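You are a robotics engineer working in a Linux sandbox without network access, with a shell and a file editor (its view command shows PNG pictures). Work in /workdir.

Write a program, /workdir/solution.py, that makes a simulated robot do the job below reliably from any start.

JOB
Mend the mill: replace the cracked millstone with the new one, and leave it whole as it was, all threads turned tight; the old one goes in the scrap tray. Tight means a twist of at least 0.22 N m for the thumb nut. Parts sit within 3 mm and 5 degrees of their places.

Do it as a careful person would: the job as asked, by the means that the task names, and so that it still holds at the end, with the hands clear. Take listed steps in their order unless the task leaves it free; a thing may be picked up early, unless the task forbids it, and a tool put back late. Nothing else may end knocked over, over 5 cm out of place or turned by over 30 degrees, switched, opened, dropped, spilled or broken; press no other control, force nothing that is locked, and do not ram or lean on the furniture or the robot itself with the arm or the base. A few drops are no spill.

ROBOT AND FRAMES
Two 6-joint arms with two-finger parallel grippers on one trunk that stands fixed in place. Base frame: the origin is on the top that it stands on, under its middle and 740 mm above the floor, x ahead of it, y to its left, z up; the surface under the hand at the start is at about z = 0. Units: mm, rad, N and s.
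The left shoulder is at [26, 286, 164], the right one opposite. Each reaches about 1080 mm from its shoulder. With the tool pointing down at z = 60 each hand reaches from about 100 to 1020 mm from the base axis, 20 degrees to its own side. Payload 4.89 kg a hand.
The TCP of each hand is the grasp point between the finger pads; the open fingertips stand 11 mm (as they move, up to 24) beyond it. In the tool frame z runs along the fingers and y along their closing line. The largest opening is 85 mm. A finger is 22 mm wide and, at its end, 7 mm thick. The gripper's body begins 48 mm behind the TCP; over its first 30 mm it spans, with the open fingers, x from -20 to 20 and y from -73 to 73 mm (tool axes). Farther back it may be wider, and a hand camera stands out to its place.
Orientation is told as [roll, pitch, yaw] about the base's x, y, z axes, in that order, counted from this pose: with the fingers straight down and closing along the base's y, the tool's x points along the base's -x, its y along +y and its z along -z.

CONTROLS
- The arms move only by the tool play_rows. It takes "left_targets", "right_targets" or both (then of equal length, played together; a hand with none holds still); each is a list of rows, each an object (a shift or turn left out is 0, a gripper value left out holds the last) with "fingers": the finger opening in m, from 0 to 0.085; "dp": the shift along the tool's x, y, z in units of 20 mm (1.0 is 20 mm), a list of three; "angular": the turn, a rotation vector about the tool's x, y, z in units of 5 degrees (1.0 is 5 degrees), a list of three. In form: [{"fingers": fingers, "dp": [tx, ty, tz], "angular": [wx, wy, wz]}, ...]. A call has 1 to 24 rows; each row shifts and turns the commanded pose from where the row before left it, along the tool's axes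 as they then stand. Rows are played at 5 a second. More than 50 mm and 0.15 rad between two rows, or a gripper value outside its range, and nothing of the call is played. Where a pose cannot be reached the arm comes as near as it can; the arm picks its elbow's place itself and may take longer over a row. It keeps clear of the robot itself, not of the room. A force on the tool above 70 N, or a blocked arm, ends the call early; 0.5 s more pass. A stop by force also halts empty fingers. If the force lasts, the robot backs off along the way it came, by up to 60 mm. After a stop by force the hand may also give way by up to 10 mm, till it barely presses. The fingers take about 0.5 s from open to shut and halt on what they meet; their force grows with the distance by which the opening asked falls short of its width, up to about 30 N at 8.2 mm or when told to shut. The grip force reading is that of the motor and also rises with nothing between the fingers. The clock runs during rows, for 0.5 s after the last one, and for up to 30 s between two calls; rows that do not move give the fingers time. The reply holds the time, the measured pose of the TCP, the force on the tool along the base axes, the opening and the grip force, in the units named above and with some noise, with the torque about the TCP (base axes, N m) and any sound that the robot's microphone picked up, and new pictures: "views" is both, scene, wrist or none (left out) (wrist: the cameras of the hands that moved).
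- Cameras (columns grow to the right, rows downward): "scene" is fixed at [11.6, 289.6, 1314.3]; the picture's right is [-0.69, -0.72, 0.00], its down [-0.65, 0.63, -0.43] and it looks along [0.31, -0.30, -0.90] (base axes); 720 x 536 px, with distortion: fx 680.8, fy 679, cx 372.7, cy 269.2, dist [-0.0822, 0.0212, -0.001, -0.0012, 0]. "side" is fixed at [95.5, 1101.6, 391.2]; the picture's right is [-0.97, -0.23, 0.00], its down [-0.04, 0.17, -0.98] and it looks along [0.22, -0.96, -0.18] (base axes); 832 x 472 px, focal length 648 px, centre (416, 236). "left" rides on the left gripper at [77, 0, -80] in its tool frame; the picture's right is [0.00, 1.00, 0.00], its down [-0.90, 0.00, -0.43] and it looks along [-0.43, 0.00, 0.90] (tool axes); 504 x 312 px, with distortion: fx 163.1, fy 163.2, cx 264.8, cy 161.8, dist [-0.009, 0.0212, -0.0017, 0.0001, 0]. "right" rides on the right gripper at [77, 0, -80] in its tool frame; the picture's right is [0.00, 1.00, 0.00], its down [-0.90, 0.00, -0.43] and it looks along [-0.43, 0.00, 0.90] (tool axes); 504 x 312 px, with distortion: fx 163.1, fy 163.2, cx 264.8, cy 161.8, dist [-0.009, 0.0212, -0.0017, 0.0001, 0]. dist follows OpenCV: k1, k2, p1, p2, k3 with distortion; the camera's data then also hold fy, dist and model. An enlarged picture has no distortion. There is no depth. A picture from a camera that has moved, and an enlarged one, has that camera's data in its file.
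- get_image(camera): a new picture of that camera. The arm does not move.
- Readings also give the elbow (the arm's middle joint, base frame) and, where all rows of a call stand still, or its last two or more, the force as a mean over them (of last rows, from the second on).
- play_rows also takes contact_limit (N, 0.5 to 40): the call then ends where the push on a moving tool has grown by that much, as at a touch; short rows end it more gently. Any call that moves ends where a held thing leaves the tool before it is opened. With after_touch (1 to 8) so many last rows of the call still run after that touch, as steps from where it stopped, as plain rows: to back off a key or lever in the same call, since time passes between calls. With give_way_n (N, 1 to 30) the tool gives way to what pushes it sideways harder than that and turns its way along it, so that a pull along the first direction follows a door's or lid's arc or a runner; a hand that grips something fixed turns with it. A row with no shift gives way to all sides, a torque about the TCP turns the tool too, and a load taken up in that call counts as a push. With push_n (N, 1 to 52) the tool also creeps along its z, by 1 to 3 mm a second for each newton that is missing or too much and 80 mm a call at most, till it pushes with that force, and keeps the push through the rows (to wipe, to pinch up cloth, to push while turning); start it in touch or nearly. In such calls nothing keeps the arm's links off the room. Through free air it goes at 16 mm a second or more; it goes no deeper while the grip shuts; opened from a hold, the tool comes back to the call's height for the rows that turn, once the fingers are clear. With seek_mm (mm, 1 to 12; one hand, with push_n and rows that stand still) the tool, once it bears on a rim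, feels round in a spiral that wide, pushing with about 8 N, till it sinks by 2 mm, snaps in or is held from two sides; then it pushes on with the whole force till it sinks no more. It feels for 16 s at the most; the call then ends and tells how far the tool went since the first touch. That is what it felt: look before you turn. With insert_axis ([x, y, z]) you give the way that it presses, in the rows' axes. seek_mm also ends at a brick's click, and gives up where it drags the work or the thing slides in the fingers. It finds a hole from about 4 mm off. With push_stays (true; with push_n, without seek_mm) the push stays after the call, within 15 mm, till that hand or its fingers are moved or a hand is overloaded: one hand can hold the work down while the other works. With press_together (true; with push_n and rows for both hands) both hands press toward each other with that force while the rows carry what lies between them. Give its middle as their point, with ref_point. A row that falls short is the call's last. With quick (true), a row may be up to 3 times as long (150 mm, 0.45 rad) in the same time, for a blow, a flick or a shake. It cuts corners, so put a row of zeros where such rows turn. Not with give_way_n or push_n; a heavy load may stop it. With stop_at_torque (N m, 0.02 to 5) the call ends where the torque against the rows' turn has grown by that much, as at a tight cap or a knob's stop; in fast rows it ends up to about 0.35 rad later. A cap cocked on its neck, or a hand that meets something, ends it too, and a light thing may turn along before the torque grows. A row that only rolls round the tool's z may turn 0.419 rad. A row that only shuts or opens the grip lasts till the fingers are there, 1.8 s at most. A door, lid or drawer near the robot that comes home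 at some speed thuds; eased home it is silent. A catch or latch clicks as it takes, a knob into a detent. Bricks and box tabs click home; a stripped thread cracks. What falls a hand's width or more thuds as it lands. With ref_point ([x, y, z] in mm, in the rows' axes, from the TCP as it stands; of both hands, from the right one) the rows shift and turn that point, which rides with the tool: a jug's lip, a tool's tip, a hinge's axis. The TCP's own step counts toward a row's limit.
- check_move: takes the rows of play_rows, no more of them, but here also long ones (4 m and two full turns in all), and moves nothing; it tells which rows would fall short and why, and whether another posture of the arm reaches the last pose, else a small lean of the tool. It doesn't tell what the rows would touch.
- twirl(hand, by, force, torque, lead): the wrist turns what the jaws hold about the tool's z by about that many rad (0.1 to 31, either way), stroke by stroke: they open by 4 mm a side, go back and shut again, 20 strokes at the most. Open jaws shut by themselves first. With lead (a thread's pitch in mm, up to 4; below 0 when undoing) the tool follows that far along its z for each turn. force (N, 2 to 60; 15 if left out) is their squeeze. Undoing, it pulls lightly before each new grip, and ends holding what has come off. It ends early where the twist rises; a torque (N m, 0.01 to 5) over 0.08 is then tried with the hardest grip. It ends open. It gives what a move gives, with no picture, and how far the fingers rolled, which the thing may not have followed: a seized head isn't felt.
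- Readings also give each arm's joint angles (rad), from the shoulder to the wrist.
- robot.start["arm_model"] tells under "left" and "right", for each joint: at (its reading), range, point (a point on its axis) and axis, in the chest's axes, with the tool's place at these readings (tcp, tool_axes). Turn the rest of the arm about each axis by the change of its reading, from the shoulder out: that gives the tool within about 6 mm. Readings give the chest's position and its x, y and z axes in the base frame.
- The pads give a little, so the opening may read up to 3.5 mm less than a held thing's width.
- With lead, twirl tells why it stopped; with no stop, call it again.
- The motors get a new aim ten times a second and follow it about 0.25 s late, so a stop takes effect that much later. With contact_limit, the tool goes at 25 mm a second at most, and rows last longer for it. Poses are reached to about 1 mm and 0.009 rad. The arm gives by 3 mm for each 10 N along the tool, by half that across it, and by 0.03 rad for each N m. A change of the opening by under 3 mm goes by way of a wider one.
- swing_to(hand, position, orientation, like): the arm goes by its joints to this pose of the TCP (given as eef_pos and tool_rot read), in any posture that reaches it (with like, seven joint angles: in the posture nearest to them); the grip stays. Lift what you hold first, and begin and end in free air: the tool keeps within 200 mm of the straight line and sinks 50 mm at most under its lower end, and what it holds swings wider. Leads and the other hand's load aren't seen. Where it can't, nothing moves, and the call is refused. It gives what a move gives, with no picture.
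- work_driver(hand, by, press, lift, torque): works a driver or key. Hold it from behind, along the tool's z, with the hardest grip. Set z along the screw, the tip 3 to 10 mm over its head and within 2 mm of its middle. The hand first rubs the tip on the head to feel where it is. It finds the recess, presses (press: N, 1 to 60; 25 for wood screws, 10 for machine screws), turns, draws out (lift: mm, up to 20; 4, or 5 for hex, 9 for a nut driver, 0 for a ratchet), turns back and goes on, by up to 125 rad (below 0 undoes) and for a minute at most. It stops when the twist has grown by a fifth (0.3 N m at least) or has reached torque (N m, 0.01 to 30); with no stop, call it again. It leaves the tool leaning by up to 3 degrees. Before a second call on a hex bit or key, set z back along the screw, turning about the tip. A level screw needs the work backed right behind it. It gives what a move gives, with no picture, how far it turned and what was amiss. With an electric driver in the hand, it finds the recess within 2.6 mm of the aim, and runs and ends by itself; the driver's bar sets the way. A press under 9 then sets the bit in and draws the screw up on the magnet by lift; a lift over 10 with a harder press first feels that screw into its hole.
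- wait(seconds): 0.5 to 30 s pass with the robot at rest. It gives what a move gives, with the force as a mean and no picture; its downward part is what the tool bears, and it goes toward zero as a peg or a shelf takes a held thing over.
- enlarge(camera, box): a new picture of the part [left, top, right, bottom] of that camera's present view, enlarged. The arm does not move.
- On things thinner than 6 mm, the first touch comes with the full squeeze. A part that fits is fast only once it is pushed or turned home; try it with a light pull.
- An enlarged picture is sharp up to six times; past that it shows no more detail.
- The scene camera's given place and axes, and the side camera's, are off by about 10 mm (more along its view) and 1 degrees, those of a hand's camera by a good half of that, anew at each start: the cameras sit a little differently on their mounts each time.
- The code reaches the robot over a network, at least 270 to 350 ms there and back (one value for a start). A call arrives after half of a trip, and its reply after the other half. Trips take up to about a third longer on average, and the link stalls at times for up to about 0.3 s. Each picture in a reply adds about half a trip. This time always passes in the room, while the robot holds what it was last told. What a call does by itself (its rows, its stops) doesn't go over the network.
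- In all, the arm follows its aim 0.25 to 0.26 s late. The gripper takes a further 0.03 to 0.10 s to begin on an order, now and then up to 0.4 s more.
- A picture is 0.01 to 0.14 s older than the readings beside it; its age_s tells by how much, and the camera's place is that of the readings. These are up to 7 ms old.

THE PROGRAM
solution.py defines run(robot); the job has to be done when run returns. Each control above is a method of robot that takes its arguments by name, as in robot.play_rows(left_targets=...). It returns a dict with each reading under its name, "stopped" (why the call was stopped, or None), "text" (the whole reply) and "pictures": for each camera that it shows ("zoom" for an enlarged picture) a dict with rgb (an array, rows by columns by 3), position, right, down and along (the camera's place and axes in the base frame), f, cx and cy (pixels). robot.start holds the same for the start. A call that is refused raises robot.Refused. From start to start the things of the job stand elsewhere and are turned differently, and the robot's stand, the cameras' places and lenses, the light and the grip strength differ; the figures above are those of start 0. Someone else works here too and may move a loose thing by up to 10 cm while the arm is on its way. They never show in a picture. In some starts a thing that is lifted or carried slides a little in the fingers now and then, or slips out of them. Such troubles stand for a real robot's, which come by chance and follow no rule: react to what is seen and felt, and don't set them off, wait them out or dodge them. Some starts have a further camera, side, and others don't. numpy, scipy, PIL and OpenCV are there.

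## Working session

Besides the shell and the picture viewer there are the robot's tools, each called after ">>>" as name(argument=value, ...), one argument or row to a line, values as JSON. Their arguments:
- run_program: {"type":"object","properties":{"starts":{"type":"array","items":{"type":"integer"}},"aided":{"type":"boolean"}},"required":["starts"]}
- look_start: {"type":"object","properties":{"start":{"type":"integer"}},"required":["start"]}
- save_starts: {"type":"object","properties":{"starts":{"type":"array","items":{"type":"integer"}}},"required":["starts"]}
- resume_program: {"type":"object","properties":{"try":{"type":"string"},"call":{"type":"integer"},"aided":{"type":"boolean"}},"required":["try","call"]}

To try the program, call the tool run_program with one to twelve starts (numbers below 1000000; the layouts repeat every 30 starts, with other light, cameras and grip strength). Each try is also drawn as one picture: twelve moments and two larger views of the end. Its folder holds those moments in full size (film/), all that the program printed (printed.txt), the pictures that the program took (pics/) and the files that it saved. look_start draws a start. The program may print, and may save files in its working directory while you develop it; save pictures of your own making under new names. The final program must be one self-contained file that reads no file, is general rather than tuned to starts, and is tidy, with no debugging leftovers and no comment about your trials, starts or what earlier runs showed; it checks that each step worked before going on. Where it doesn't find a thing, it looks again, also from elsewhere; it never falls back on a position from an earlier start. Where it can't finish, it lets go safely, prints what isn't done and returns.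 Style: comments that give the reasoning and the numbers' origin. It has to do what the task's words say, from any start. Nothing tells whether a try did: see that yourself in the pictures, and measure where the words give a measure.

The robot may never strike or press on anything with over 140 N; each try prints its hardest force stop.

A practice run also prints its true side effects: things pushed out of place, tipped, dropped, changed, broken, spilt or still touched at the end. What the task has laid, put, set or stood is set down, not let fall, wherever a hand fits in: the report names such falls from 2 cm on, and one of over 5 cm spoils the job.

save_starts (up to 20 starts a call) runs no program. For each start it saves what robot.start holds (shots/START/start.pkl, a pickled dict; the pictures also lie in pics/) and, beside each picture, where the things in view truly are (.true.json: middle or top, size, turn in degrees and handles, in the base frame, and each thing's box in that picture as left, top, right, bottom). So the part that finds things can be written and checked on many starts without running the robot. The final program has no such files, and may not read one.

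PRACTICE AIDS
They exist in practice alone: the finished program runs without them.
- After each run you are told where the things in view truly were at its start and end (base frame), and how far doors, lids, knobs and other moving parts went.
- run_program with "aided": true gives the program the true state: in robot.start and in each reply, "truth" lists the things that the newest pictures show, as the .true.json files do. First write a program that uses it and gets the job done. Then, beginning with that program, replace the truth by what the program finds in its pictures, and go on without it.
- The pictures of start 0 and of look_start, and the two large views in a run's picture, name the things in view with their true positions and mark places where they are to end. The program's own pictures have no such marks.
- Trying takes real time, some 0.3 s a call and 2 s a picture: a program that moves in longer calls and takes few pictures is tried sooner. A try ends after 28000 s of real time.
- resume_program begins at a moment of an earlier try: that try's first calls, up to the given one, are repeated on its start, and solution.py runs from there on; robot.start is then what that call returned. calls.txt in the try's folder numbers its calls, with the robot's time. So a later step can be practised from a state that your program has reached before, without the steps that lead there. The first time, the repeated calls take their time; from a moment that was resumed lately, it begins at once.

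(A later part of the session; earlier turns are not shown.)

View /workdir/v/a.png

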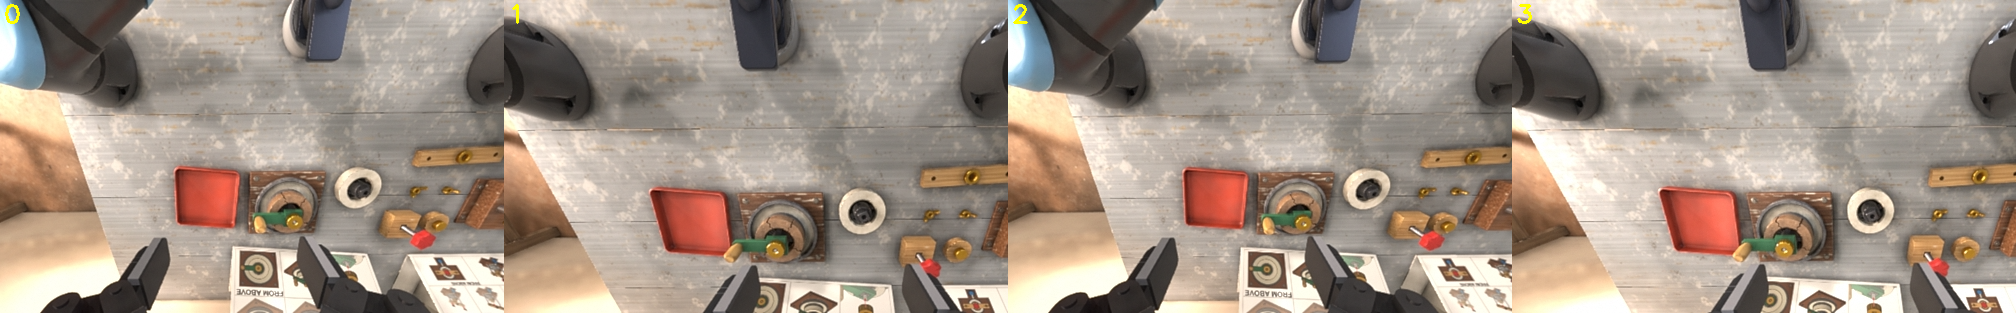

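```bash
cd /workdir && wc -l p1.py p2.py p3.py && cat p1.py
```

```text
  582 p1.py
  187 p2.py
  747 p3.py
 1516 total
"""Mend the mill: swap the cracked millstone for the new one.

The right hand does the work and its camera does the looking. In the order of the leaflet the
thumb nut, the crank and the cracked stone come off; the new stone, the crank and the nut go on.

Units are mm, rad, N and N m. A pose is a 4 x 4 matrix in the base frame. A part's own frame has
its origin where its hole meets its underside, z up along the hole, x along the crank's arm.
"""
from contextlib import suppress
from dataclasses import dataclass, replace
from itertools import product
from typing import Callable

import cv2
import numpy as np
from scipy.ndimage import map_coordinates
from scipy.optimize import least_squares
from scipy.spatial.transform import Rotation

UP = np.array([0.0, 0.0, 1.0])
QUARTER = np.pi / 2


# ---------------------------------------------------------------- geometry

def pose(position=(0, 0, 0), yaw=0.0):
    result = np.eye(4)
    result[:3, :3] = Rotation.from_rotvec(yaw * UP).as_matrix()
    result[:3, 3] = position
    return result


def motion(six):
    """The pose of a shift (first three numbers) and a rotation vector (last three)."""
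    result = pose(six[:3])
    result[:3, :3] = Rotation.from_rotvec(six[3:]).as_matrix()
    return result


def moves_about(point, rotations):
    """A stack of poses that turn about this point."""
    result = np.tile(np.eye(4), (len(rotations), 1, 1))
    result[:, :3, :3], result[:, :3, 3] = rotations.as_matrix(), point - rotations.apply(point)
    return result


def six_of(frame):
    return np.r_[frame[:3, 3], Rotation.from_matrix(frame[:3, :3]).as_rotvec()]


def place(frame, points):
    return points @ frame[:3, :3].T + frame[:3, 3]


def columns_at(frame, columns):
    """Like `place`, for rows that end in a radius."""
    return np.c_[place(frame, columns[:, :3]), columns[:, 3]]


def shifted(frame, by):
    return pose(by) @ frame


def raised(frame, by):
    return shifted(frame, by * UP)


def yaw_of(frame):
    return np.arctan2(frame[1, 0], frame[0, 0])


def tilt_of(frame):
    return np.arccos(np.clip(frame[2, 2], -1, 1))


def unit(vectors):
    return vectors / np.linalg.norm(vectors, axis=-1, keepdims=True).clip(1e-9)


def apart(a, b):
    """The level distance between two poses."""
    return np.linalg.norm(a[:2, 3] - b[:2, 3])


def wrap(angle, period=2 * np.pi):
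    return (angle + period / 2) % period - period / 2


def grid(xs, ys, z=0.0):
    return np.stack(np.meshgrid(xs, ys, [z], indexing="ij"), -1).reshape(-1, 3)


# The tool's axes with the fingers straight down and no yaw; the camera is then on the -x side.
FINGERS_DOWN = np.diag([-1.0, 1.0, -1.0, 1.0])


def hand_at(position, yaw):
    return pose(position, yaw) @ FINGERS_DOWN


# ---------------------------------------------------------------- the parts
# An outline is an array of rows (point on an edge, normal of the wall there). Below z = 3 the wall
# meets the underside, elsewhere a face that looks up. The wall of a hole has `outward` = -1.

def circle(radius, z, count=36, outward=1):
    angle = np.arange(count) * 2 * np.pi / count
    normal = np.stack([np.cos(angle), np.sin(angle), 0 * angle], -1)
    return np.hstack([radius * normal + z * UP, outward * normal])


def line(x0, x1, y, z, count):
    """An edge along x."""
    return np.array([[x, y, z, 0, np.sign(y), 0] for x in np.linspace(x0, x1, count)])


def fourfold(outline):
    turns = [pose(yaw=k * QUARTER) for k in range(4)]
    return np.vstack([np.hstack([place(t, outline[:, :3]), place(t, outline[:, 3:])]) for t in turns])


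def square(half, z, count=8, outward=1):
    return fourfold(line(-0.8 * half, 0.8 * half, half, z, count)) * (1, 1, 1, outward, outward, 1)


def rings(z, *radii):
    return np.vstack([circle(radius, z, 16)[:, :3] for radius in radii])


def ramp(value, low, high):
    return np.clip((value - low) / (high - low), 0, 1)


# Colours are counted with the grey table as (1, 1, 1). Each test gives 0 to 1. Its two limits lie
# between the part's own value and that of the nearest look-alike, both named beside it.

def share(rgb, weights):
    return rgb @ np.array(weights, np.float32) / (rgb.sum(-1) + 0.2)


def brass(rgb):
    return ramp(np.minimum(share(rgb, (1, 0, -1)), share(rgb, (0, 1, -1))), 0.15, 0.25)  # 0.33; wood 0.15


def green(rgb):
    return ramp(np.minimum(share(rgb, (-1, 1, 0)), share(rgb, (0, 1, -1))), 0.02, 0.07)  # 0.12; table 0


def red(rgb):
    return ramp(share(rgb, (1, -2, 1)), 0.12, 0.22)  # 0.3; the mill's wooden base 0.09


def cream(rgb):
    return 1 - ramp(share(rgb, (1, 0, -1)), 0.08, 0.14)  # 0.04; the brown stone 0.16


def brown(rgb):
    return ramp(share(rgb, (1, 0, -1)), 0.07, 0.13) * (1 - red(rgb)) * (1 - brass(rgb))


def lightness(rgb):
    """Logarithmic, so that a stone's ring beats its iron hub (4 to 1) alike in sun and shade."""
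    return np.log(rgb.mean(-1) + 0.05) / np.log(3)


def pale(rgb):
    return ramp(lightness(rgb), -0.6, 0.5)  # the stones 0.1 and 0.45; the mill's base -0.5


def iron(rgb):
    return 1 - ramp(lightness(rgb), -0.7, -0.2)  # -0.9; table 0


def tan(rgb):
    return ramp(brown(rgb) * pale(rgb), 0, 0.5)  # the brown stone and the crank's handle 0.45


def chalky(rgb):
    return cream(rgb) * pale(rgb)


@dataclass(eq=False)
class Part:
    name: str
    colour: Callable
    face: np.ndarray      # points that show the part, however it is turned about its hole
    ground: np.ndarray    # points that show its hole or what lies round it
    outline: np.ndarray
    period: float         # the turn after which it looks the same; 0 for a round part
    radius: float         # how far it extends from its hole
    columns: np.ndarray   # its bulk, as rows (middle of the top, radius)
    marks: np.ndarray = None  # edges that tell its turn
    lobes: np.ndarray = None  # points that have its colour only at the right turn
    stony: bool = False       # told from its ground by lightness rather than by colour
    tone: Callable = None     # what tells it from any background, where its colour alone does not
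    hull: np.ndarray = None   # the upper and lower edges of its coloured body
    stalk: tuple = None       # the round piece that tells up from down: (axis points, radius, colour)
    hold: tuple = None        # the proper grip: (x, height of the fingertips, width)
    round_hold: tuple = None  # the same on a round piece, which the fingers can take from any side
    weight: float = 0.0

    @property
    def top(self):
        return self.face[0, 2]

    @property
    def middle(self):
        return (self.hull[:, :3].min(0) + self.hull[:, :3].max(0)) / 2

    @property
    def turns(self):
        """The turns about its hole that leave it looking the same."""
        return np.arange(0, 2 * np.pi - 0.01, self.period or QUARTER / 2)


# The sizes are measured on the parts. Each hold leaves the fingertips 2 to 3 mm above whatever
# lies under the gripped faces.
NUT = Part("thumb nut", brass, rings(16, 9, 13), rings(16, 27),
           np.vstack([circle(16.5, 16, 48), circle(5.8, 16, 24, -1), circle(16.7, 0, 40)]),
           period=0, radius=17, columns=np.array([[0, 0, 16, 17]]),
           hull=np.vstack([circle(16.7, z, 24) for z in (0, 16)]),
           hold=(0, 2.5, 34), round_hold=(0, 2.5, 34), weight=1.1)
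TURNED_OVER = motion([0, 0, NUT.top, np.pi, 0, 0])  # the nut looks the same like this
HUB = np.vstack([square(19.9, 11.6), square(11.6, 11.6, outward=-1),
                 line(25, 62, 13, 10, 8), line(25, 62, -13, 10, 8)])
CRANK = Part("crank", green, rings(12, 17.5, 19), rings(12, 3, 38),
             np.vstack([HUB, square(20, 0.5), square(11.5, 2, outward=-1)]),
             period=2 * np.pi, radius=94,
             columns=np.array([[0, 0, 12, 25], [32, 0, 10, 14], [54, 0, 10, 14], [80, 0, 58, 13]]),
             marks=HUB, lobes=grid(np.linspace(26, 60, 6), (-8, 0, 8), 11),
             hull=np.vstack([square(half, z, 3, way) for half, way in ((20, 1), (11.5, -1)) for z in (0, 12)]
                            + [line(26, 88, y, z, 6) for y in (-13, 13) for z in (0, 10)]),
             stalk=(np.linspace((80, 0, 20), (80, 0, 52), 5), 11, tan),
             hold=(0, 1, 40), round_hold=(80, 24, 24), weight=1.7)
STONE = dict(face=rings(26, 38, 47), ground=rings(26, 8, 20, 72),
             outline=np.vstack([circle(52, 25.5, 48), circle(33, 26, 36, -1), circle(5.5, 50, 16, -1),
                                square(9.5, 50, 5)]),
             period=QUARTER, radius=52, columns=np.array([[0, 0, 26, 52], [0, 0, 50, 19]]),
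             marks=np.vstack([square(9.5, 50), square(11, 48.5)]), stony=True,
             hull=np.vstack([circle(r, z, 20, way) for r, way in ((52, 1), (33, -1)) for z in (0, 26)]),
             stalk=(np.linspace((0, 0, 28), (0, 0, 36), 3), 19, iron),
             hold=(0, 40.5, 22), round_hold=(0, 28, 38), weight=5.4)
OLD_STONE = Part("cracked millstone", brown, tone=tan, **STONE)
NEW_STONE = Part("new millstone", cream, tone=chalky, **STONE)
TRAY_RIM = fourfold(line(-70, 70, 76, 25, 12))[:, :3]
TRAY = Part("scrap tray", red, rings(25, 68, 77), rings(25, 112, 120),
            np.vstack([square(77.7, 25, 14), square(80.3, 23, 14)]),
            period=QUARTER, radius=110, columns=np.insert(TRAY_RIM, 3, 7, axis=1),
            marks=square(80, 25, 14), lobes=TRAY_RIM)

TIP = 23  # how far the nearly shut fingertips stand beyond the TCP


def grip_on(hold, yaw=0.0, pitch=0.0):
    """The tool's pose in the part's frame.

    Pitched, a pad (22 mm wide) keeps its lower corner at the hold's height and its far corner
    4 mm inside the piece, so that it stays off the table when the piece lies on its side.
    """
    x, z, width = hold
    sine = abs(np.sin(pitch))
    beyond = np.sign(pitch) * min(8 * sine, width / 2 - 4 - 11 * abs(np.cos(pitch)))
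    tips = pose((x, 0, z), yaw) @ motion([beyond, 0, 11 * sine, 0, -pitch, 0])
    return tips @ hand_at(TIP * UP, 0)


# The last resort for a fallen crank: its arm, from the underside or either edge, as (grip, width).
ARM_GRIPS = [(motion([40, 0, 5, roll, 0, 0]) @ hand_at((TIP - 3) * UP, yaw), width)
             for roll, width in ((np.pi, 26), (QUARTER, 10), (-QUARTER, 10)) for yaw in (0, np.pi)]


# ---------------------------------------------------------------- seeing

class Eye:
    """The hand camera: its pose in the tool frame, its lens, and the colour that grey has in it."""

    def __init__(self, picture, tool):
        camera = pose(picture["position"])
        camera[:3, :3] = np.stack([picture["right"], picture["down"], picture["along"]], 1)
        self.mount = np.linalg.inv(tool) @ camera
        self.focal = picture["f"]
        self.centre = np.array([picture["cx"], picture["cy"]])
        self.size = np.array(picture["rgb"].shape[1::-1])
        self.grey = np.full(3, 110.0)

    def box(self, tool, points):
        """The part of the camera's picture that holds these points, or None if it has none."""
        local = place(np.linalg.inv(tool @ self.mount), points)
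        pixels = local[:, :2] / np.maximum(local[:, 2:], 1) * self.focal + self.centre
        low, high = np.clip(pixels.min(0), 0, self.size), np.clip(pixels.max(0), 0, self.size)
        if (high - low).min() < 8:
            return None
        return [int(value) for value in np.r_[low, high]]


class View:
    """An enlarged (and so undistorted) picture, with the hand's pose and opening at the time."""

    def __init__(self, picture, eye, tool, gap, load=()):
        self.eye, self.tool, self.gap = eye, tool, gap
        self.load = load  # the columns of a held part, in the tool frame; it hides what lies behind
        self.rgb = cv2.GaussianBlur(picture["rgb"].astype(np.float32), (0, 0), 0.8)
        self.focal = picture["f"]
        self.centre = np.array([picture["cx"], picture["cy"]])
        self.tested = {}

    @property
    def camera(self):
        return self.tool @ self.eye.mount

    def project(self, points, camera=None):
        local = place(np.linalg.inv(self.camera if camera is None else camera), points)
        return local[..., :2] / np.maximum(local[..., 2:], 1) * self.focal + self.centre

    def sees(self, points):
        """Which points lie in the picture and not behind the gripper."""
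        pixels = self.project(points)
        inside = ((pixels > 2) & (pixels < np.array(self.rgb.shape[1::-1]) - 3)).all(-1)
        lens = self.eye.mount[:3, 3]
        ray = place(np.linalg.inv(self.tool), points) - lens
        # Follow each ray through the slab that the 22 mm wide fingers fill.
        for x in (12, 0, -12):
            part = (x - lens[0]) / np.minimum(ray[..., 0], -1e-6)
            y, z = abs(lens[1] + part * ray[..., 1]), lens[2] + part * ray[..., 2]
            outer = self.gap / 2 + np.where(z > -6, 11, 32)
            inside &= ~((part < 1) & ((z < -30) | ((z < 25) & (y > self.gap / 2 - 1.5) & (y < outer))))
        for x, y, top, radius in self.load:
            for z in (top, top + 26):
                crossing = lens + ray * ((z - lens[2]) / np.maximum(ray[..., 2], 1e-6))[..., None]
                inside &= np.linalg.norm(crossing[..., :2] - (x, y), axis=-1) > radius + 4
        return inside

    def edges(self, outline, frames):
        """The outline at each of these poses: its points, the directions across it as the lens
        sees it (outward where it bounds the part), and how far wall and face turn to the lens."""
        frames = np.array(frames)
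        turns = frames[:, :3, :3].swapaxes(1, 2)
        points = outline[:, :3] @ turns + frames[:, None, :3, 3]
        walls = outline[:, 3:] @ turns
        faces = np.where(outline[:, 2:3] > 3, 1, -1) * frames[:, None, :3, 2]
        to_lens = unit(self.camera[:3, 3] - points)
        wall, face = (walls * to_lens).sum(-1), (faces * to_lens).sum(-1)
        across = unit(face[..., None] * walls - wall[..., None] * faces) * np.sign(face)[..., None]
        return points, across, wall, face

    def outline_at(self, outline, frames):
        """The outline's points and directions across at each of these poses, and which show."""
        points, across, wall, face = self.edges(outline, frames)
        return points, across, self.sees(points) & ((wall > 0.2) | (face > 0))

    def image(self, test):
        """The picture as a colour test sees it."""
        if test not in self.tested:
            self.tested[test] = test(self.rgb / self.eye.grey)
        return self.tested[test]

    def sample(self, image, points):
        pixels = self.project(points)
        return map_coordinates(image, [pixels[..., 1], pixels[..., 0]], order=1, mode="nearest")

    def colours(self, points):
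        return np.stack([self.sample(self.rgb[..., k], points) for k in range(3)], -1) / self.eye.grey

    def likeness(self, part, places):
        """How much the colours round each place look like the part lying there; nan if unseen."""
        def mean(test, points):
            points = places[:, None] + points
            seen = self.sees(points)
            total = (self.sample(self.image(test), points) * seen).sum(1)
            return np.where(seen.mean(1) > 0.4, total / np.maximum(seen.sum(1), 1), np.nan)

        face = mean(part.colour, part.face)
        if part.stony:
            return face * (mean(lightness, part.face) - mean(lightness, part.ground))
        return face - mean(part.colour, part.ground)

    def contrast(self, points, normals, half):
        """The step in colour across an edge; the root evens out light and dark surfaces."""
        inner, outer = (np.sqrt(self.colours(points + side * half * normals)) for side in (-1, 1))
        return np.linalg.norm(outer - inner, axis=-1)

    def grain(self, frame):
        """The length that one pixel covers at this pose."""
        return np.linalg.norm(frame[:3, 3] - self.camera[:3, 3]) / self.focal


def spots_like(views, part, places, count=4):
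    """The `count` best distinct places for the part, as (likeness, place), best first.

    The worst view counts. A picture of the part on the leaflet is not at the part's height, so
    it falls on different places from different viewpoints and drops out.
    """
    score = np.nan_to_num(np.fmin.reduce([view.likeness(part, places) for view in views]), nan=-9)
    found = []
    for _ in range(count):
        best = score.argmax()
        found.append((score[best], places[best]))
        score[np.linalg.norm(places - places[best], axis=1) < 40] = -9
    return found


def edge_score(view, outline, frames, half):
    """The mean contrast along the outline at each pose. The cap keeps glints from ruling."""
    points, normals, seen = view.outline_at(outline, frames)
    step = 0.3 * np.tanh(view.contrast(points, normals, half) / 0.3)
    return (step * seen).sum(1) / np.maximum(seen.sum(1), 0.3 * len(outline))


def best_of(view, outline, frames, half):
    return frames[edge_score(view, outline, frames, half).argmax()]


def fit(views, outline, start, slack, reaches=(2.5, 1.5, 1.0, 0.7)):
    """Draw the outline onto the edges in the pictures.

    `slack` says how far the pose may be off, along and about the part's axes. Returns the pose
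    and the share of the visible outline that has an edge within half a millimetre or a pixel.
    """
    slack = np.array(slack, float)
    six = np.zeros(6)
    for reach in reaches:
        frame, matches = start @ motion(six), []
        for view in views:
            points, normals, seen = view.outline_at(outline, [frame])
            rows, points, normals = outline[seen[0]], points[seen], normals[seen]
            tangents = np.cross(UP, rows[:, 3:]) @ frame[:3, :3].T
            grain = view.grain(frame)
            offsets = np.linspace(-1.5, 1.5, 31) * max(reach, 2 * grain)
            probes = points[:, None] + offsets[:, None] * normals[:, None]
            step = np.mean([view.contrast(probes + k * grain * tangents[:, None], normals[:, None], grain)
                            for k in (-1.5, 0, 1.5)], axis=0)
            # Only true peaks count; of those, the near and the strong.
            peaks = (step >= np.roll(step, 1, 1)) & (step >= np.roll(step, -1, 1))
            peaks[:, [0, -1]] = False
            merit = peaks * np.sqrt(step) * np.exp(-(1.5 * offsets / offsets[-1]) ** 2)
            index = np.arange(len(rows)), merit.argmax(1)
            weight = ramp(step[index], 0.01, 0.06) * peaks[index]
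            target = view.project(probes[index])
            across = (view.project(probes[index] + tangents) - target)[:, ::-1] * (1, -1)
            across *= grain / np.linalg.norm(across, axis=1, keepdims=True).clip(1e-6)
            matches.append((view, rows[:, :3], target, across, weight, max(0.5, grain)))

        def misses(trial):
            moved = start @ motion(trial)
            return [((view.project(place(moved, points)) - target) * across).sum(1)
                    for view, points, target, across, _, _ in matches]

        def residuals(trial):
            # A Cauchy loss, written out so that the slack terms stay plain squares.
            parts = [match[4] * np.sign(miss) * np.sqrt(np.log1p((2 * miss / match[5]) ** 2))
                     for miss, match in zip(misses(trial), matches)]
            return np.concatenate(parts + [trial / slack])

        six = least_squares(residuals, six, x_scale=slack, max_nfev=30).x
    hits = np.concatenate([(abs(miss) < match[5]) & (match[4] > 0.3) for miss, match in zip(misses(six), matches)])
    return start @ motion(six), hits.sum() / max(len(hits), 0.3 * len(outline))


LEVEL = (5, 5, 0.05, 0.001, 0.001, 0.1)   # slack of a part that lies flat at a known height
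FREE = (5, 5, 5, 0.1, 0.1, 0.1)           # of one that may lean
GRIPPED = (4, 0.3, 4, 0.01, 0.1, 0.01)    # of one between the pads: it slides and swings along them


def near(frame, reach, step):
    span = np.arange(-reach, reach + step / 2, step)
    return frame[:3, 3] + grid(span, span)


def pinpoint(view, part, guess, reach, slack=LEVEL):
    """The part's pose within `reach` of the guess: by colour first, then by its edges.

    Returns the pose, its likeness in colour and the share of its outline that was found.
    """
    likeness, middle = spots_like([view], part, near(guess, reach, max(1.5, reach / 25)), 1)[0]
    frame = pose(middle, yaw_of(guess))
    for spread, step in ((8, 1.0), (4, 0.5)):
        half = max(step, view.grain(frame))
        if part.period:
            frame = best_turn(view, part, frame, 2 * half)
        frame = best_of(view, part.outline, [pose(p, yaw_of(frame)) for p in near(frame, spread, step)], half)
    if part.period:
        frame = best_turn(view, part, frame, half)
    frame, found = fit([view], part.outline, frame, slack)
    return frame, likeness, found


def best_turn(view, part, frame, half):
    """The part's turn about its hole. A true edge has contrast across it and none along it."""
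    frames = [frame @ pose(yaw=yaw) for yaw in np.arange(0, part.period, 0.03)]
    along = np.hstack([part.marks[:, :3], np.cross(UP, part.marks[:, 3:])])
    score = edge_score(view, part.marks, frames, half) - edge_score(view, along, frames, half)
    if part.lobes is not None:
        points = np.array([place(frame, part.lobes) for frame in frames])
        seen = view.sees(points)
        score += 0.2 * (part.colour(view.colours(points)) * seen).sum(1) / (seen.sum(1) + 1)
    return frames[score.argmax()]


def shape_score(view, part, frames, half):
    """How well the part's silhouette at each pose parts its colour from what lies behind it."""
    tone = view.image(part.tone or part.colour)
    points, across, wall, face = view.edges(part.hull, frames)
    hole = (part.hull[:, :2] * part.hull[:, 3:5]).sum(1) < 0
    bounds = (wall * face < 0) & ~(hole & (face < 0))
    seen = view.sees(points)
    inner, outer = (view.sample(tone, points + side * half * across) for side in (-1, 1))
    score = ((1.3 * inner - outer) * bounds * seen).sum(1) / np.maximum(bounds.sum(1), 1)
    if part.stalk:
        axis, radius, colour = part.stalk
        points = axis @ frames[:, :3, :3].swapaxes(1, 2) + frames[:, None, :3, 3]
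        across = unit(np.cross(frames[:, None, :3, 2], view.camera[:3, 3] - points))
        for way in (across, -across):
            inner, outer = (view.sample(view.image(colour), points + (radius + side * half) * way)
                            for side in (-1, 1))
            score += 0.2 * (1.3 * inner - outer).mean(1)
    return score


def climb(views, part, frames, steps):
    """Many poses climb the silhouette's score side by side; the worse half drops out at each step."""
    random, size = np.random.default_rng(0), min(part.radius, 50)

    def scores(frames, half):
        return sum(shape_score(view, part, frames, half) for view in views)

    for step in steps:
        half, count = np.clip(step, 1.5, 6), len(frames)
        score = scores(frames, half)
        for _ in range(8):
            trials = np.tile(frames, (max(1, 256 // count), 1, 1))
            noise = random.normal(size=(len(trials), 6)) * step * random.random((len(trials), 1))
            trials = trials @ moves_about(part.middle, Rotation.from_rotvec(noise[:, 3:] / size * 1.5))
            trials[:, :3, 3] += noise[:, :3]
            frames, score = np.vstack([frames, trials]), np.r_[score, scores(trials, half)]
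            best = score.reshape(-1, count).argmax(0) * count + np.arange(count)
            frames, score = frames[best], score[best]
        frames = frames[np.argsort(-score)[:count // 2]]
    return frames


def lying(views, part, spot):
    """The pose of a part that lies anyhow near this point, and the share of its outline found."""
    random, size = np.random.default_rng(0), min(part.radius, 50)
    frames = moves_about(np.zeros(3), Rotation.from_quat(random.normal(size=(1024, 4))))
    # The point may be the part's middle or lie anywhere out to its edges.
    anchors = part.middle + (random.choice(part.hull[:, :3], 1024) - part.middle) * random.random((1024, 1))
    frames[:, :3, 3] = spot - (frames[:, :3, :3] @ anchors[..., None])[..., 0] + random.normal(0, size / 6, (1024, 3))
    frames = climb(views, part, frames, np.geomspace(size / 4, 2, 6))
    # From above, a pose looks much like itself turned over, or mirrored in a level plane.
    mirrored = np.diag([1, 1, -1, 1]) @ frames @ np.diag([1, -1, 1, 1])
    mirrored[:, 2, 3] += 2 * (frames @ np.r_[part.middle, 1])[:, 2]
    flips = moves_about(part.middle, Rotation.from_quat(np.eye(4)))
    frames = (np.vstack([frames, mirrored])[:, None] @ flips).reshape(-1, 4, 4)

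    fits, outline = [], np.vstack([part.outline, part.hull])
    for frame in climb(views, part, frames, np.geomspace(size / 8, 0.7, 4)):
        # The nut's two faces are alike, and a stone shows which way its hub points only from the side.
        if part is not CRANK and tilt_of(frame) > (2.0 if part.stony else QUARTER):
            frame = frame @ flips[0]
        if part.stony:
            frame, _ = fit(views, part.hull, frame, FREE, (2.5, 1.5))
            frame = best_turn(min(views, key=lambda view: view.tool[:3, 2] @ frame[:3, 2]), part, frame, 1.0)
        fits.append(fit(views, outline, frame, FREE))
    frames = np.array([frame for frame, _ in fits])
    merit = sum(shape_score(view, part, frames, 1.5) + 3 * edge_score(view, outline, frames, 0.7) for view in views)
    return fits[merit.argmax()]


def in_hand(view, part, guess):
    """The held part's pose in the tool frame, and the share of its outline that was found.

    Between the pads it can only slide along them and swing about their closing line. A swing
    looks much like a slide, so each swing gets its own fit and the sharpest outline wins.
    """
    pivot = pose((part.hold[1] + 5) * UP)
    slides = np.arange(-10, 10.1, 1.0)
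    fits = []
    for swing in np.arange(-0.24, 0.25, 0.06):
        frames = [view.tool @ guess @ pivot @ motion([x, 0, z, 0, swing, 0]) @ np.linalg.inv(pivot)
                  for x in slides for z in slides]
        fits.append(fit([view], part.outline, best_of(view, part.outline, frames, 1.0), GRIPPED, (1.5, 1.0, 0.7)))
    frame, found = fits[edge_score(view, part.outline, [frame for frame, _ in fits], 0.5).argmax()]
    return np.linalg.inv(view.tool) @ frame, found
```

```bash
cd /workdir && cat p2.py
```

```text
# ---------------------------------------------------------------- moving

PLAY = 15                # by how much the open fingers are wider than a part
WRIST = slice(-4, None)  # the balls of the hand's bulk that lie behind its force sensor


class Setback(Exception):
    """A step went wrong in a way that another try may mend."""


class Slip(Setback):
    def __init__(self, part):
        super().__init__(f"the {part.name} slipped out of the fingers")
        self.part = part


class Stuck(Exception):
    """The job cannot go on."""


class Hand:
    """One arm. Its rows count from the commanded pose, which is therefore kept here as `aim`."""

    def __init__(self, robot, side):
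        self.robot, self.side = robot, side
        self.reply = robot.start
        self.aim = self.pose
        self.base = np.array(robot.start["arm_model"][side]["point"][0][:2])
        self.held = None  # the part between the fingers
        self.width = 0.0  # and its width there

    def read(self, name):
        return np.array(self.reply[f"{self.side}_{name}"])

    @property
    def pose(self):
        result = pose(self.read("eef_pos"))
        result[:3, :3] = Rotation.from_euler("xyz", self.read("tool_rot")).as_matrix()
        return result @ FINGERS_DOWN

    @property
    def gap(self):
        return float(self.read("finger_gap"))

    @property
    def wrist(self):
        return self.read("joint angles")[6]

    def yaw_for(self, position, wrist=0.0):
        """The hand's yaw at this position with the wrist at that angle.

        The arm's plane passes 134 mm beside the TCP, so it trails the bearing from the base.
        """
        dx, dy = position[:2] - self.base
        return np.arctan2(dy, dx) - np.arcsin(min(1, 134 / np.hypot(dx, dy))) - wrist

    def bulk(self, tool, gap):
        """The hand as balls (middle, radius), from the fingertips to the forearm's end.

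        By the arm's model the last link ends 242 mm behind the TCP. From there the wrist goes
        100 mm on at right angles within the arm's plane, then 127 mm out to the right.
        """
        finger = np.array([[-7, gap / 2 + 4, TIP - 4, 4], [7, gap / 2 + 4, TIP - 4, 4],
                           [0, gap / 2 + 8, 0, 12], [0, 0.3 * gap + 25, -35, 20]])
        body = [[0, 0, -90, 45], [77, 0, -90, 35], [0, 0, -170, 50], [0, 0, -242, 60]]
        balls = columns_at(tool, np.vstack([finger, finger * (1, -1, 1, 1), body]))
        left = pose(yaw=self.yaw_for(balls[-1]))[:3, 1]
        bend = balls[-1, :3] + 100 * unit(np.cross(left, tool[:3, 2]))
        return np.vstack([balls, np.r_[bend, 60], np.r_[bend - 127 * left, 60]])

    def path(self, start, goal, step, turn):
        """Poses on the straight way to the goal, turning so that the wrist keeps off its stops."""
        yaws = [self.yaw_for(end[:3, 3]) + wrap(yaw_of(end @ FINGERS_DOWN) - self.yaw_for(end[:3, 3]))
                for end in (start, goal)]
        spin, shift = yaws[1] - yaws[0], goal[:3, 3] - start[:3, 3]
        lean = Rotation.from_matrix((pose(yaw=-spin) @ goal)[:3, :3] @ start[:3, :3].T).as_rotvec()
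        count = int(max(np.linalg.norm(shift) / step, (abs(spin) + np.linalg.norm(lean)) / turn)) + 1
        poses = []
        for k in np.arange(1, count + 1) / count:
            frame = pose(yaw=k * spin) @ motion(np.r_[0, 0, 0, k * lean]) @ start
            frame[:3, 3] = start[:3, 3] + k * shift
            poses.append(frame)
        return poses

    def rows(self, poses):
        """In the robot's units of 20 mm and 5 degrees."""
        steps = [np.linalg.inv(a) @ b for a, b in zip([self.aim] + poses, poses)]
        return [{"dp": (step[:3, 3] / 20).tolist(),
                 "angular": (Rotation.from_matrix(step[:3, :3]).as_rotvec(degrees=True) / 5).tolist()}
                for step in steps]

    def reaches(self, *goals):
        poses = []
        for goal in goals:
            poses += self.path(poses[-1] if poses else self.aim, goal, 150, 0.7)
        reply = self.robot.check_move(**{f"{self.side}_targets": self.rows(poses)[:24]})
        return "fall short" not in reply["text"]

    def follow(self, poses, fingers=None, **limit):
        """Play the poses. True if the limit on force or twist ended the move early."""
        for first in range(0, len(poses), 24):
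            batch = poses[first:first + 24]
            rows, start = self.rows(batch), self.aim
            if fingers is not None:
                rows[0]["fingers"] = fingers / 1000
            self.reply = self.robot.play_rows(**{f"{self.side}_targets": rows}, **limit)
            stopped, short = self.reply["stopped"], "out of reach" in self.reply["text"]
            if not stopped and not short:
                self.aim = batch[-1]
            elif "row's line" in (stopped or ""):
                self.aim = self.nearest_on([start] + batch)
            else:
                self.aim = self.pose
            # The pads give by up to 3.5 mm; a gap well below that is an empty hand.
            if self.held and (self.gap < self.width - 8 or "left the tool" in (stopped or "")):
                lost, self.held = self.held, None
                raise Slip(lost)
            if stopped and not limit:
                raise Setback(f"the arm was stopped ({stopped})")
            if stopped:
                return True
            if short:
                raise Setback("the arm cannot reach that far")
        return False

    def nearest_on(self, poses):
        """The pose on this way that the hand has come to; a turn counts by the fingers' travel."""
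        fine = [a @ motion(k * six_of(np.linalg.inv(a) @ b))
                for a, b in zip(poses, poses[1:]) for k in np.linspace(0, 1, 40)]
        back = np.linalg.inv(self.pose)
        return min(fine, key=lambda frame: np.linalg.norm(six_of(back @ frame) * (1, 1, 1, 50, 50, 50)))

    def move(self, goal, step=40, fingers=None):
        """A row may hold 50 mm and 0.15 rad."""
        self.follow(self.path(self.aim, goal, step, 0.14), fingers)

    def rise_to(self, height):
        self.move(raised(self.aim, max(0, height - self.aim[2, 3])), step=25)

    def withdraw(self):
        """Draw the fingers back along their length, as far as the arm can."""
        with suppress(Setback):
            self.move(self.aim @ pose(-25 * UP), step=10)

    def feel(self, by, step=5, limit=5, along=UP):
        """Go up or down by so much, ready to stop at a touch. True if something was met.

        The stop comes 0.25 s late and the arm gives 3 N for each mm, so short rows touch gently.
        """
        return self.follow(self.path(self.aim, shifted(self.aim, by * along), step, 0.14), contact_limit=limit)

    def roll(self, angle, rise=0.0, rate=0.41, **limit):
        """Turn about the fingers' own axis, anticlockwise from above; such a row may hold 0.419 rad."""
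        count = int(abs(angle) / rate) + 1
        poses = [self.aim @ pose(-k * rise * UP, -k * angle) for k in np.arange(1, count + 1) / count]
        return self.follow(poses, **limit)

    def settle(self, goal, within=0.8):
        """Go there exactly: the arm stops up to 3 mm short, but its reading is good to 0.1 mm."""
        self.move(goal, step=20)
        for _ in range(3):
            miss = six_of(np.linalg.inv(self.pose) @ goal)
            if np.linalg.norm(miss * (1, 1, 0.3, 50, 50, 20)) < within:
                break
            self.move(self.aim @ motion(0.8 * miss))

    def rest(self):
        """Stand still; returns the mean force on the tool."""
        self.follow([self.aim] * 3)
        return self.read("mean force")

    def open(self, width):
        """Open the fingers round something of this width."""
        self.held = None
        self.follow([self.aim], fingers=width + PLAY)

    def grip(self, part, width):
        """Meet the part softly, at a third of the full squeeze, and only then shut."""
        self.follow([self.aim], fingers=width - 3)
        self.follow([self.aim], fingers=0)
        gap = self.gap
        if not -4.5 < gap - width < 3:
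            self.open(width)
            raise Setback(f"the fingers shut to {gap:.0f} mm, which is not the {part.name}")
        self.held, self.width = part, width
```

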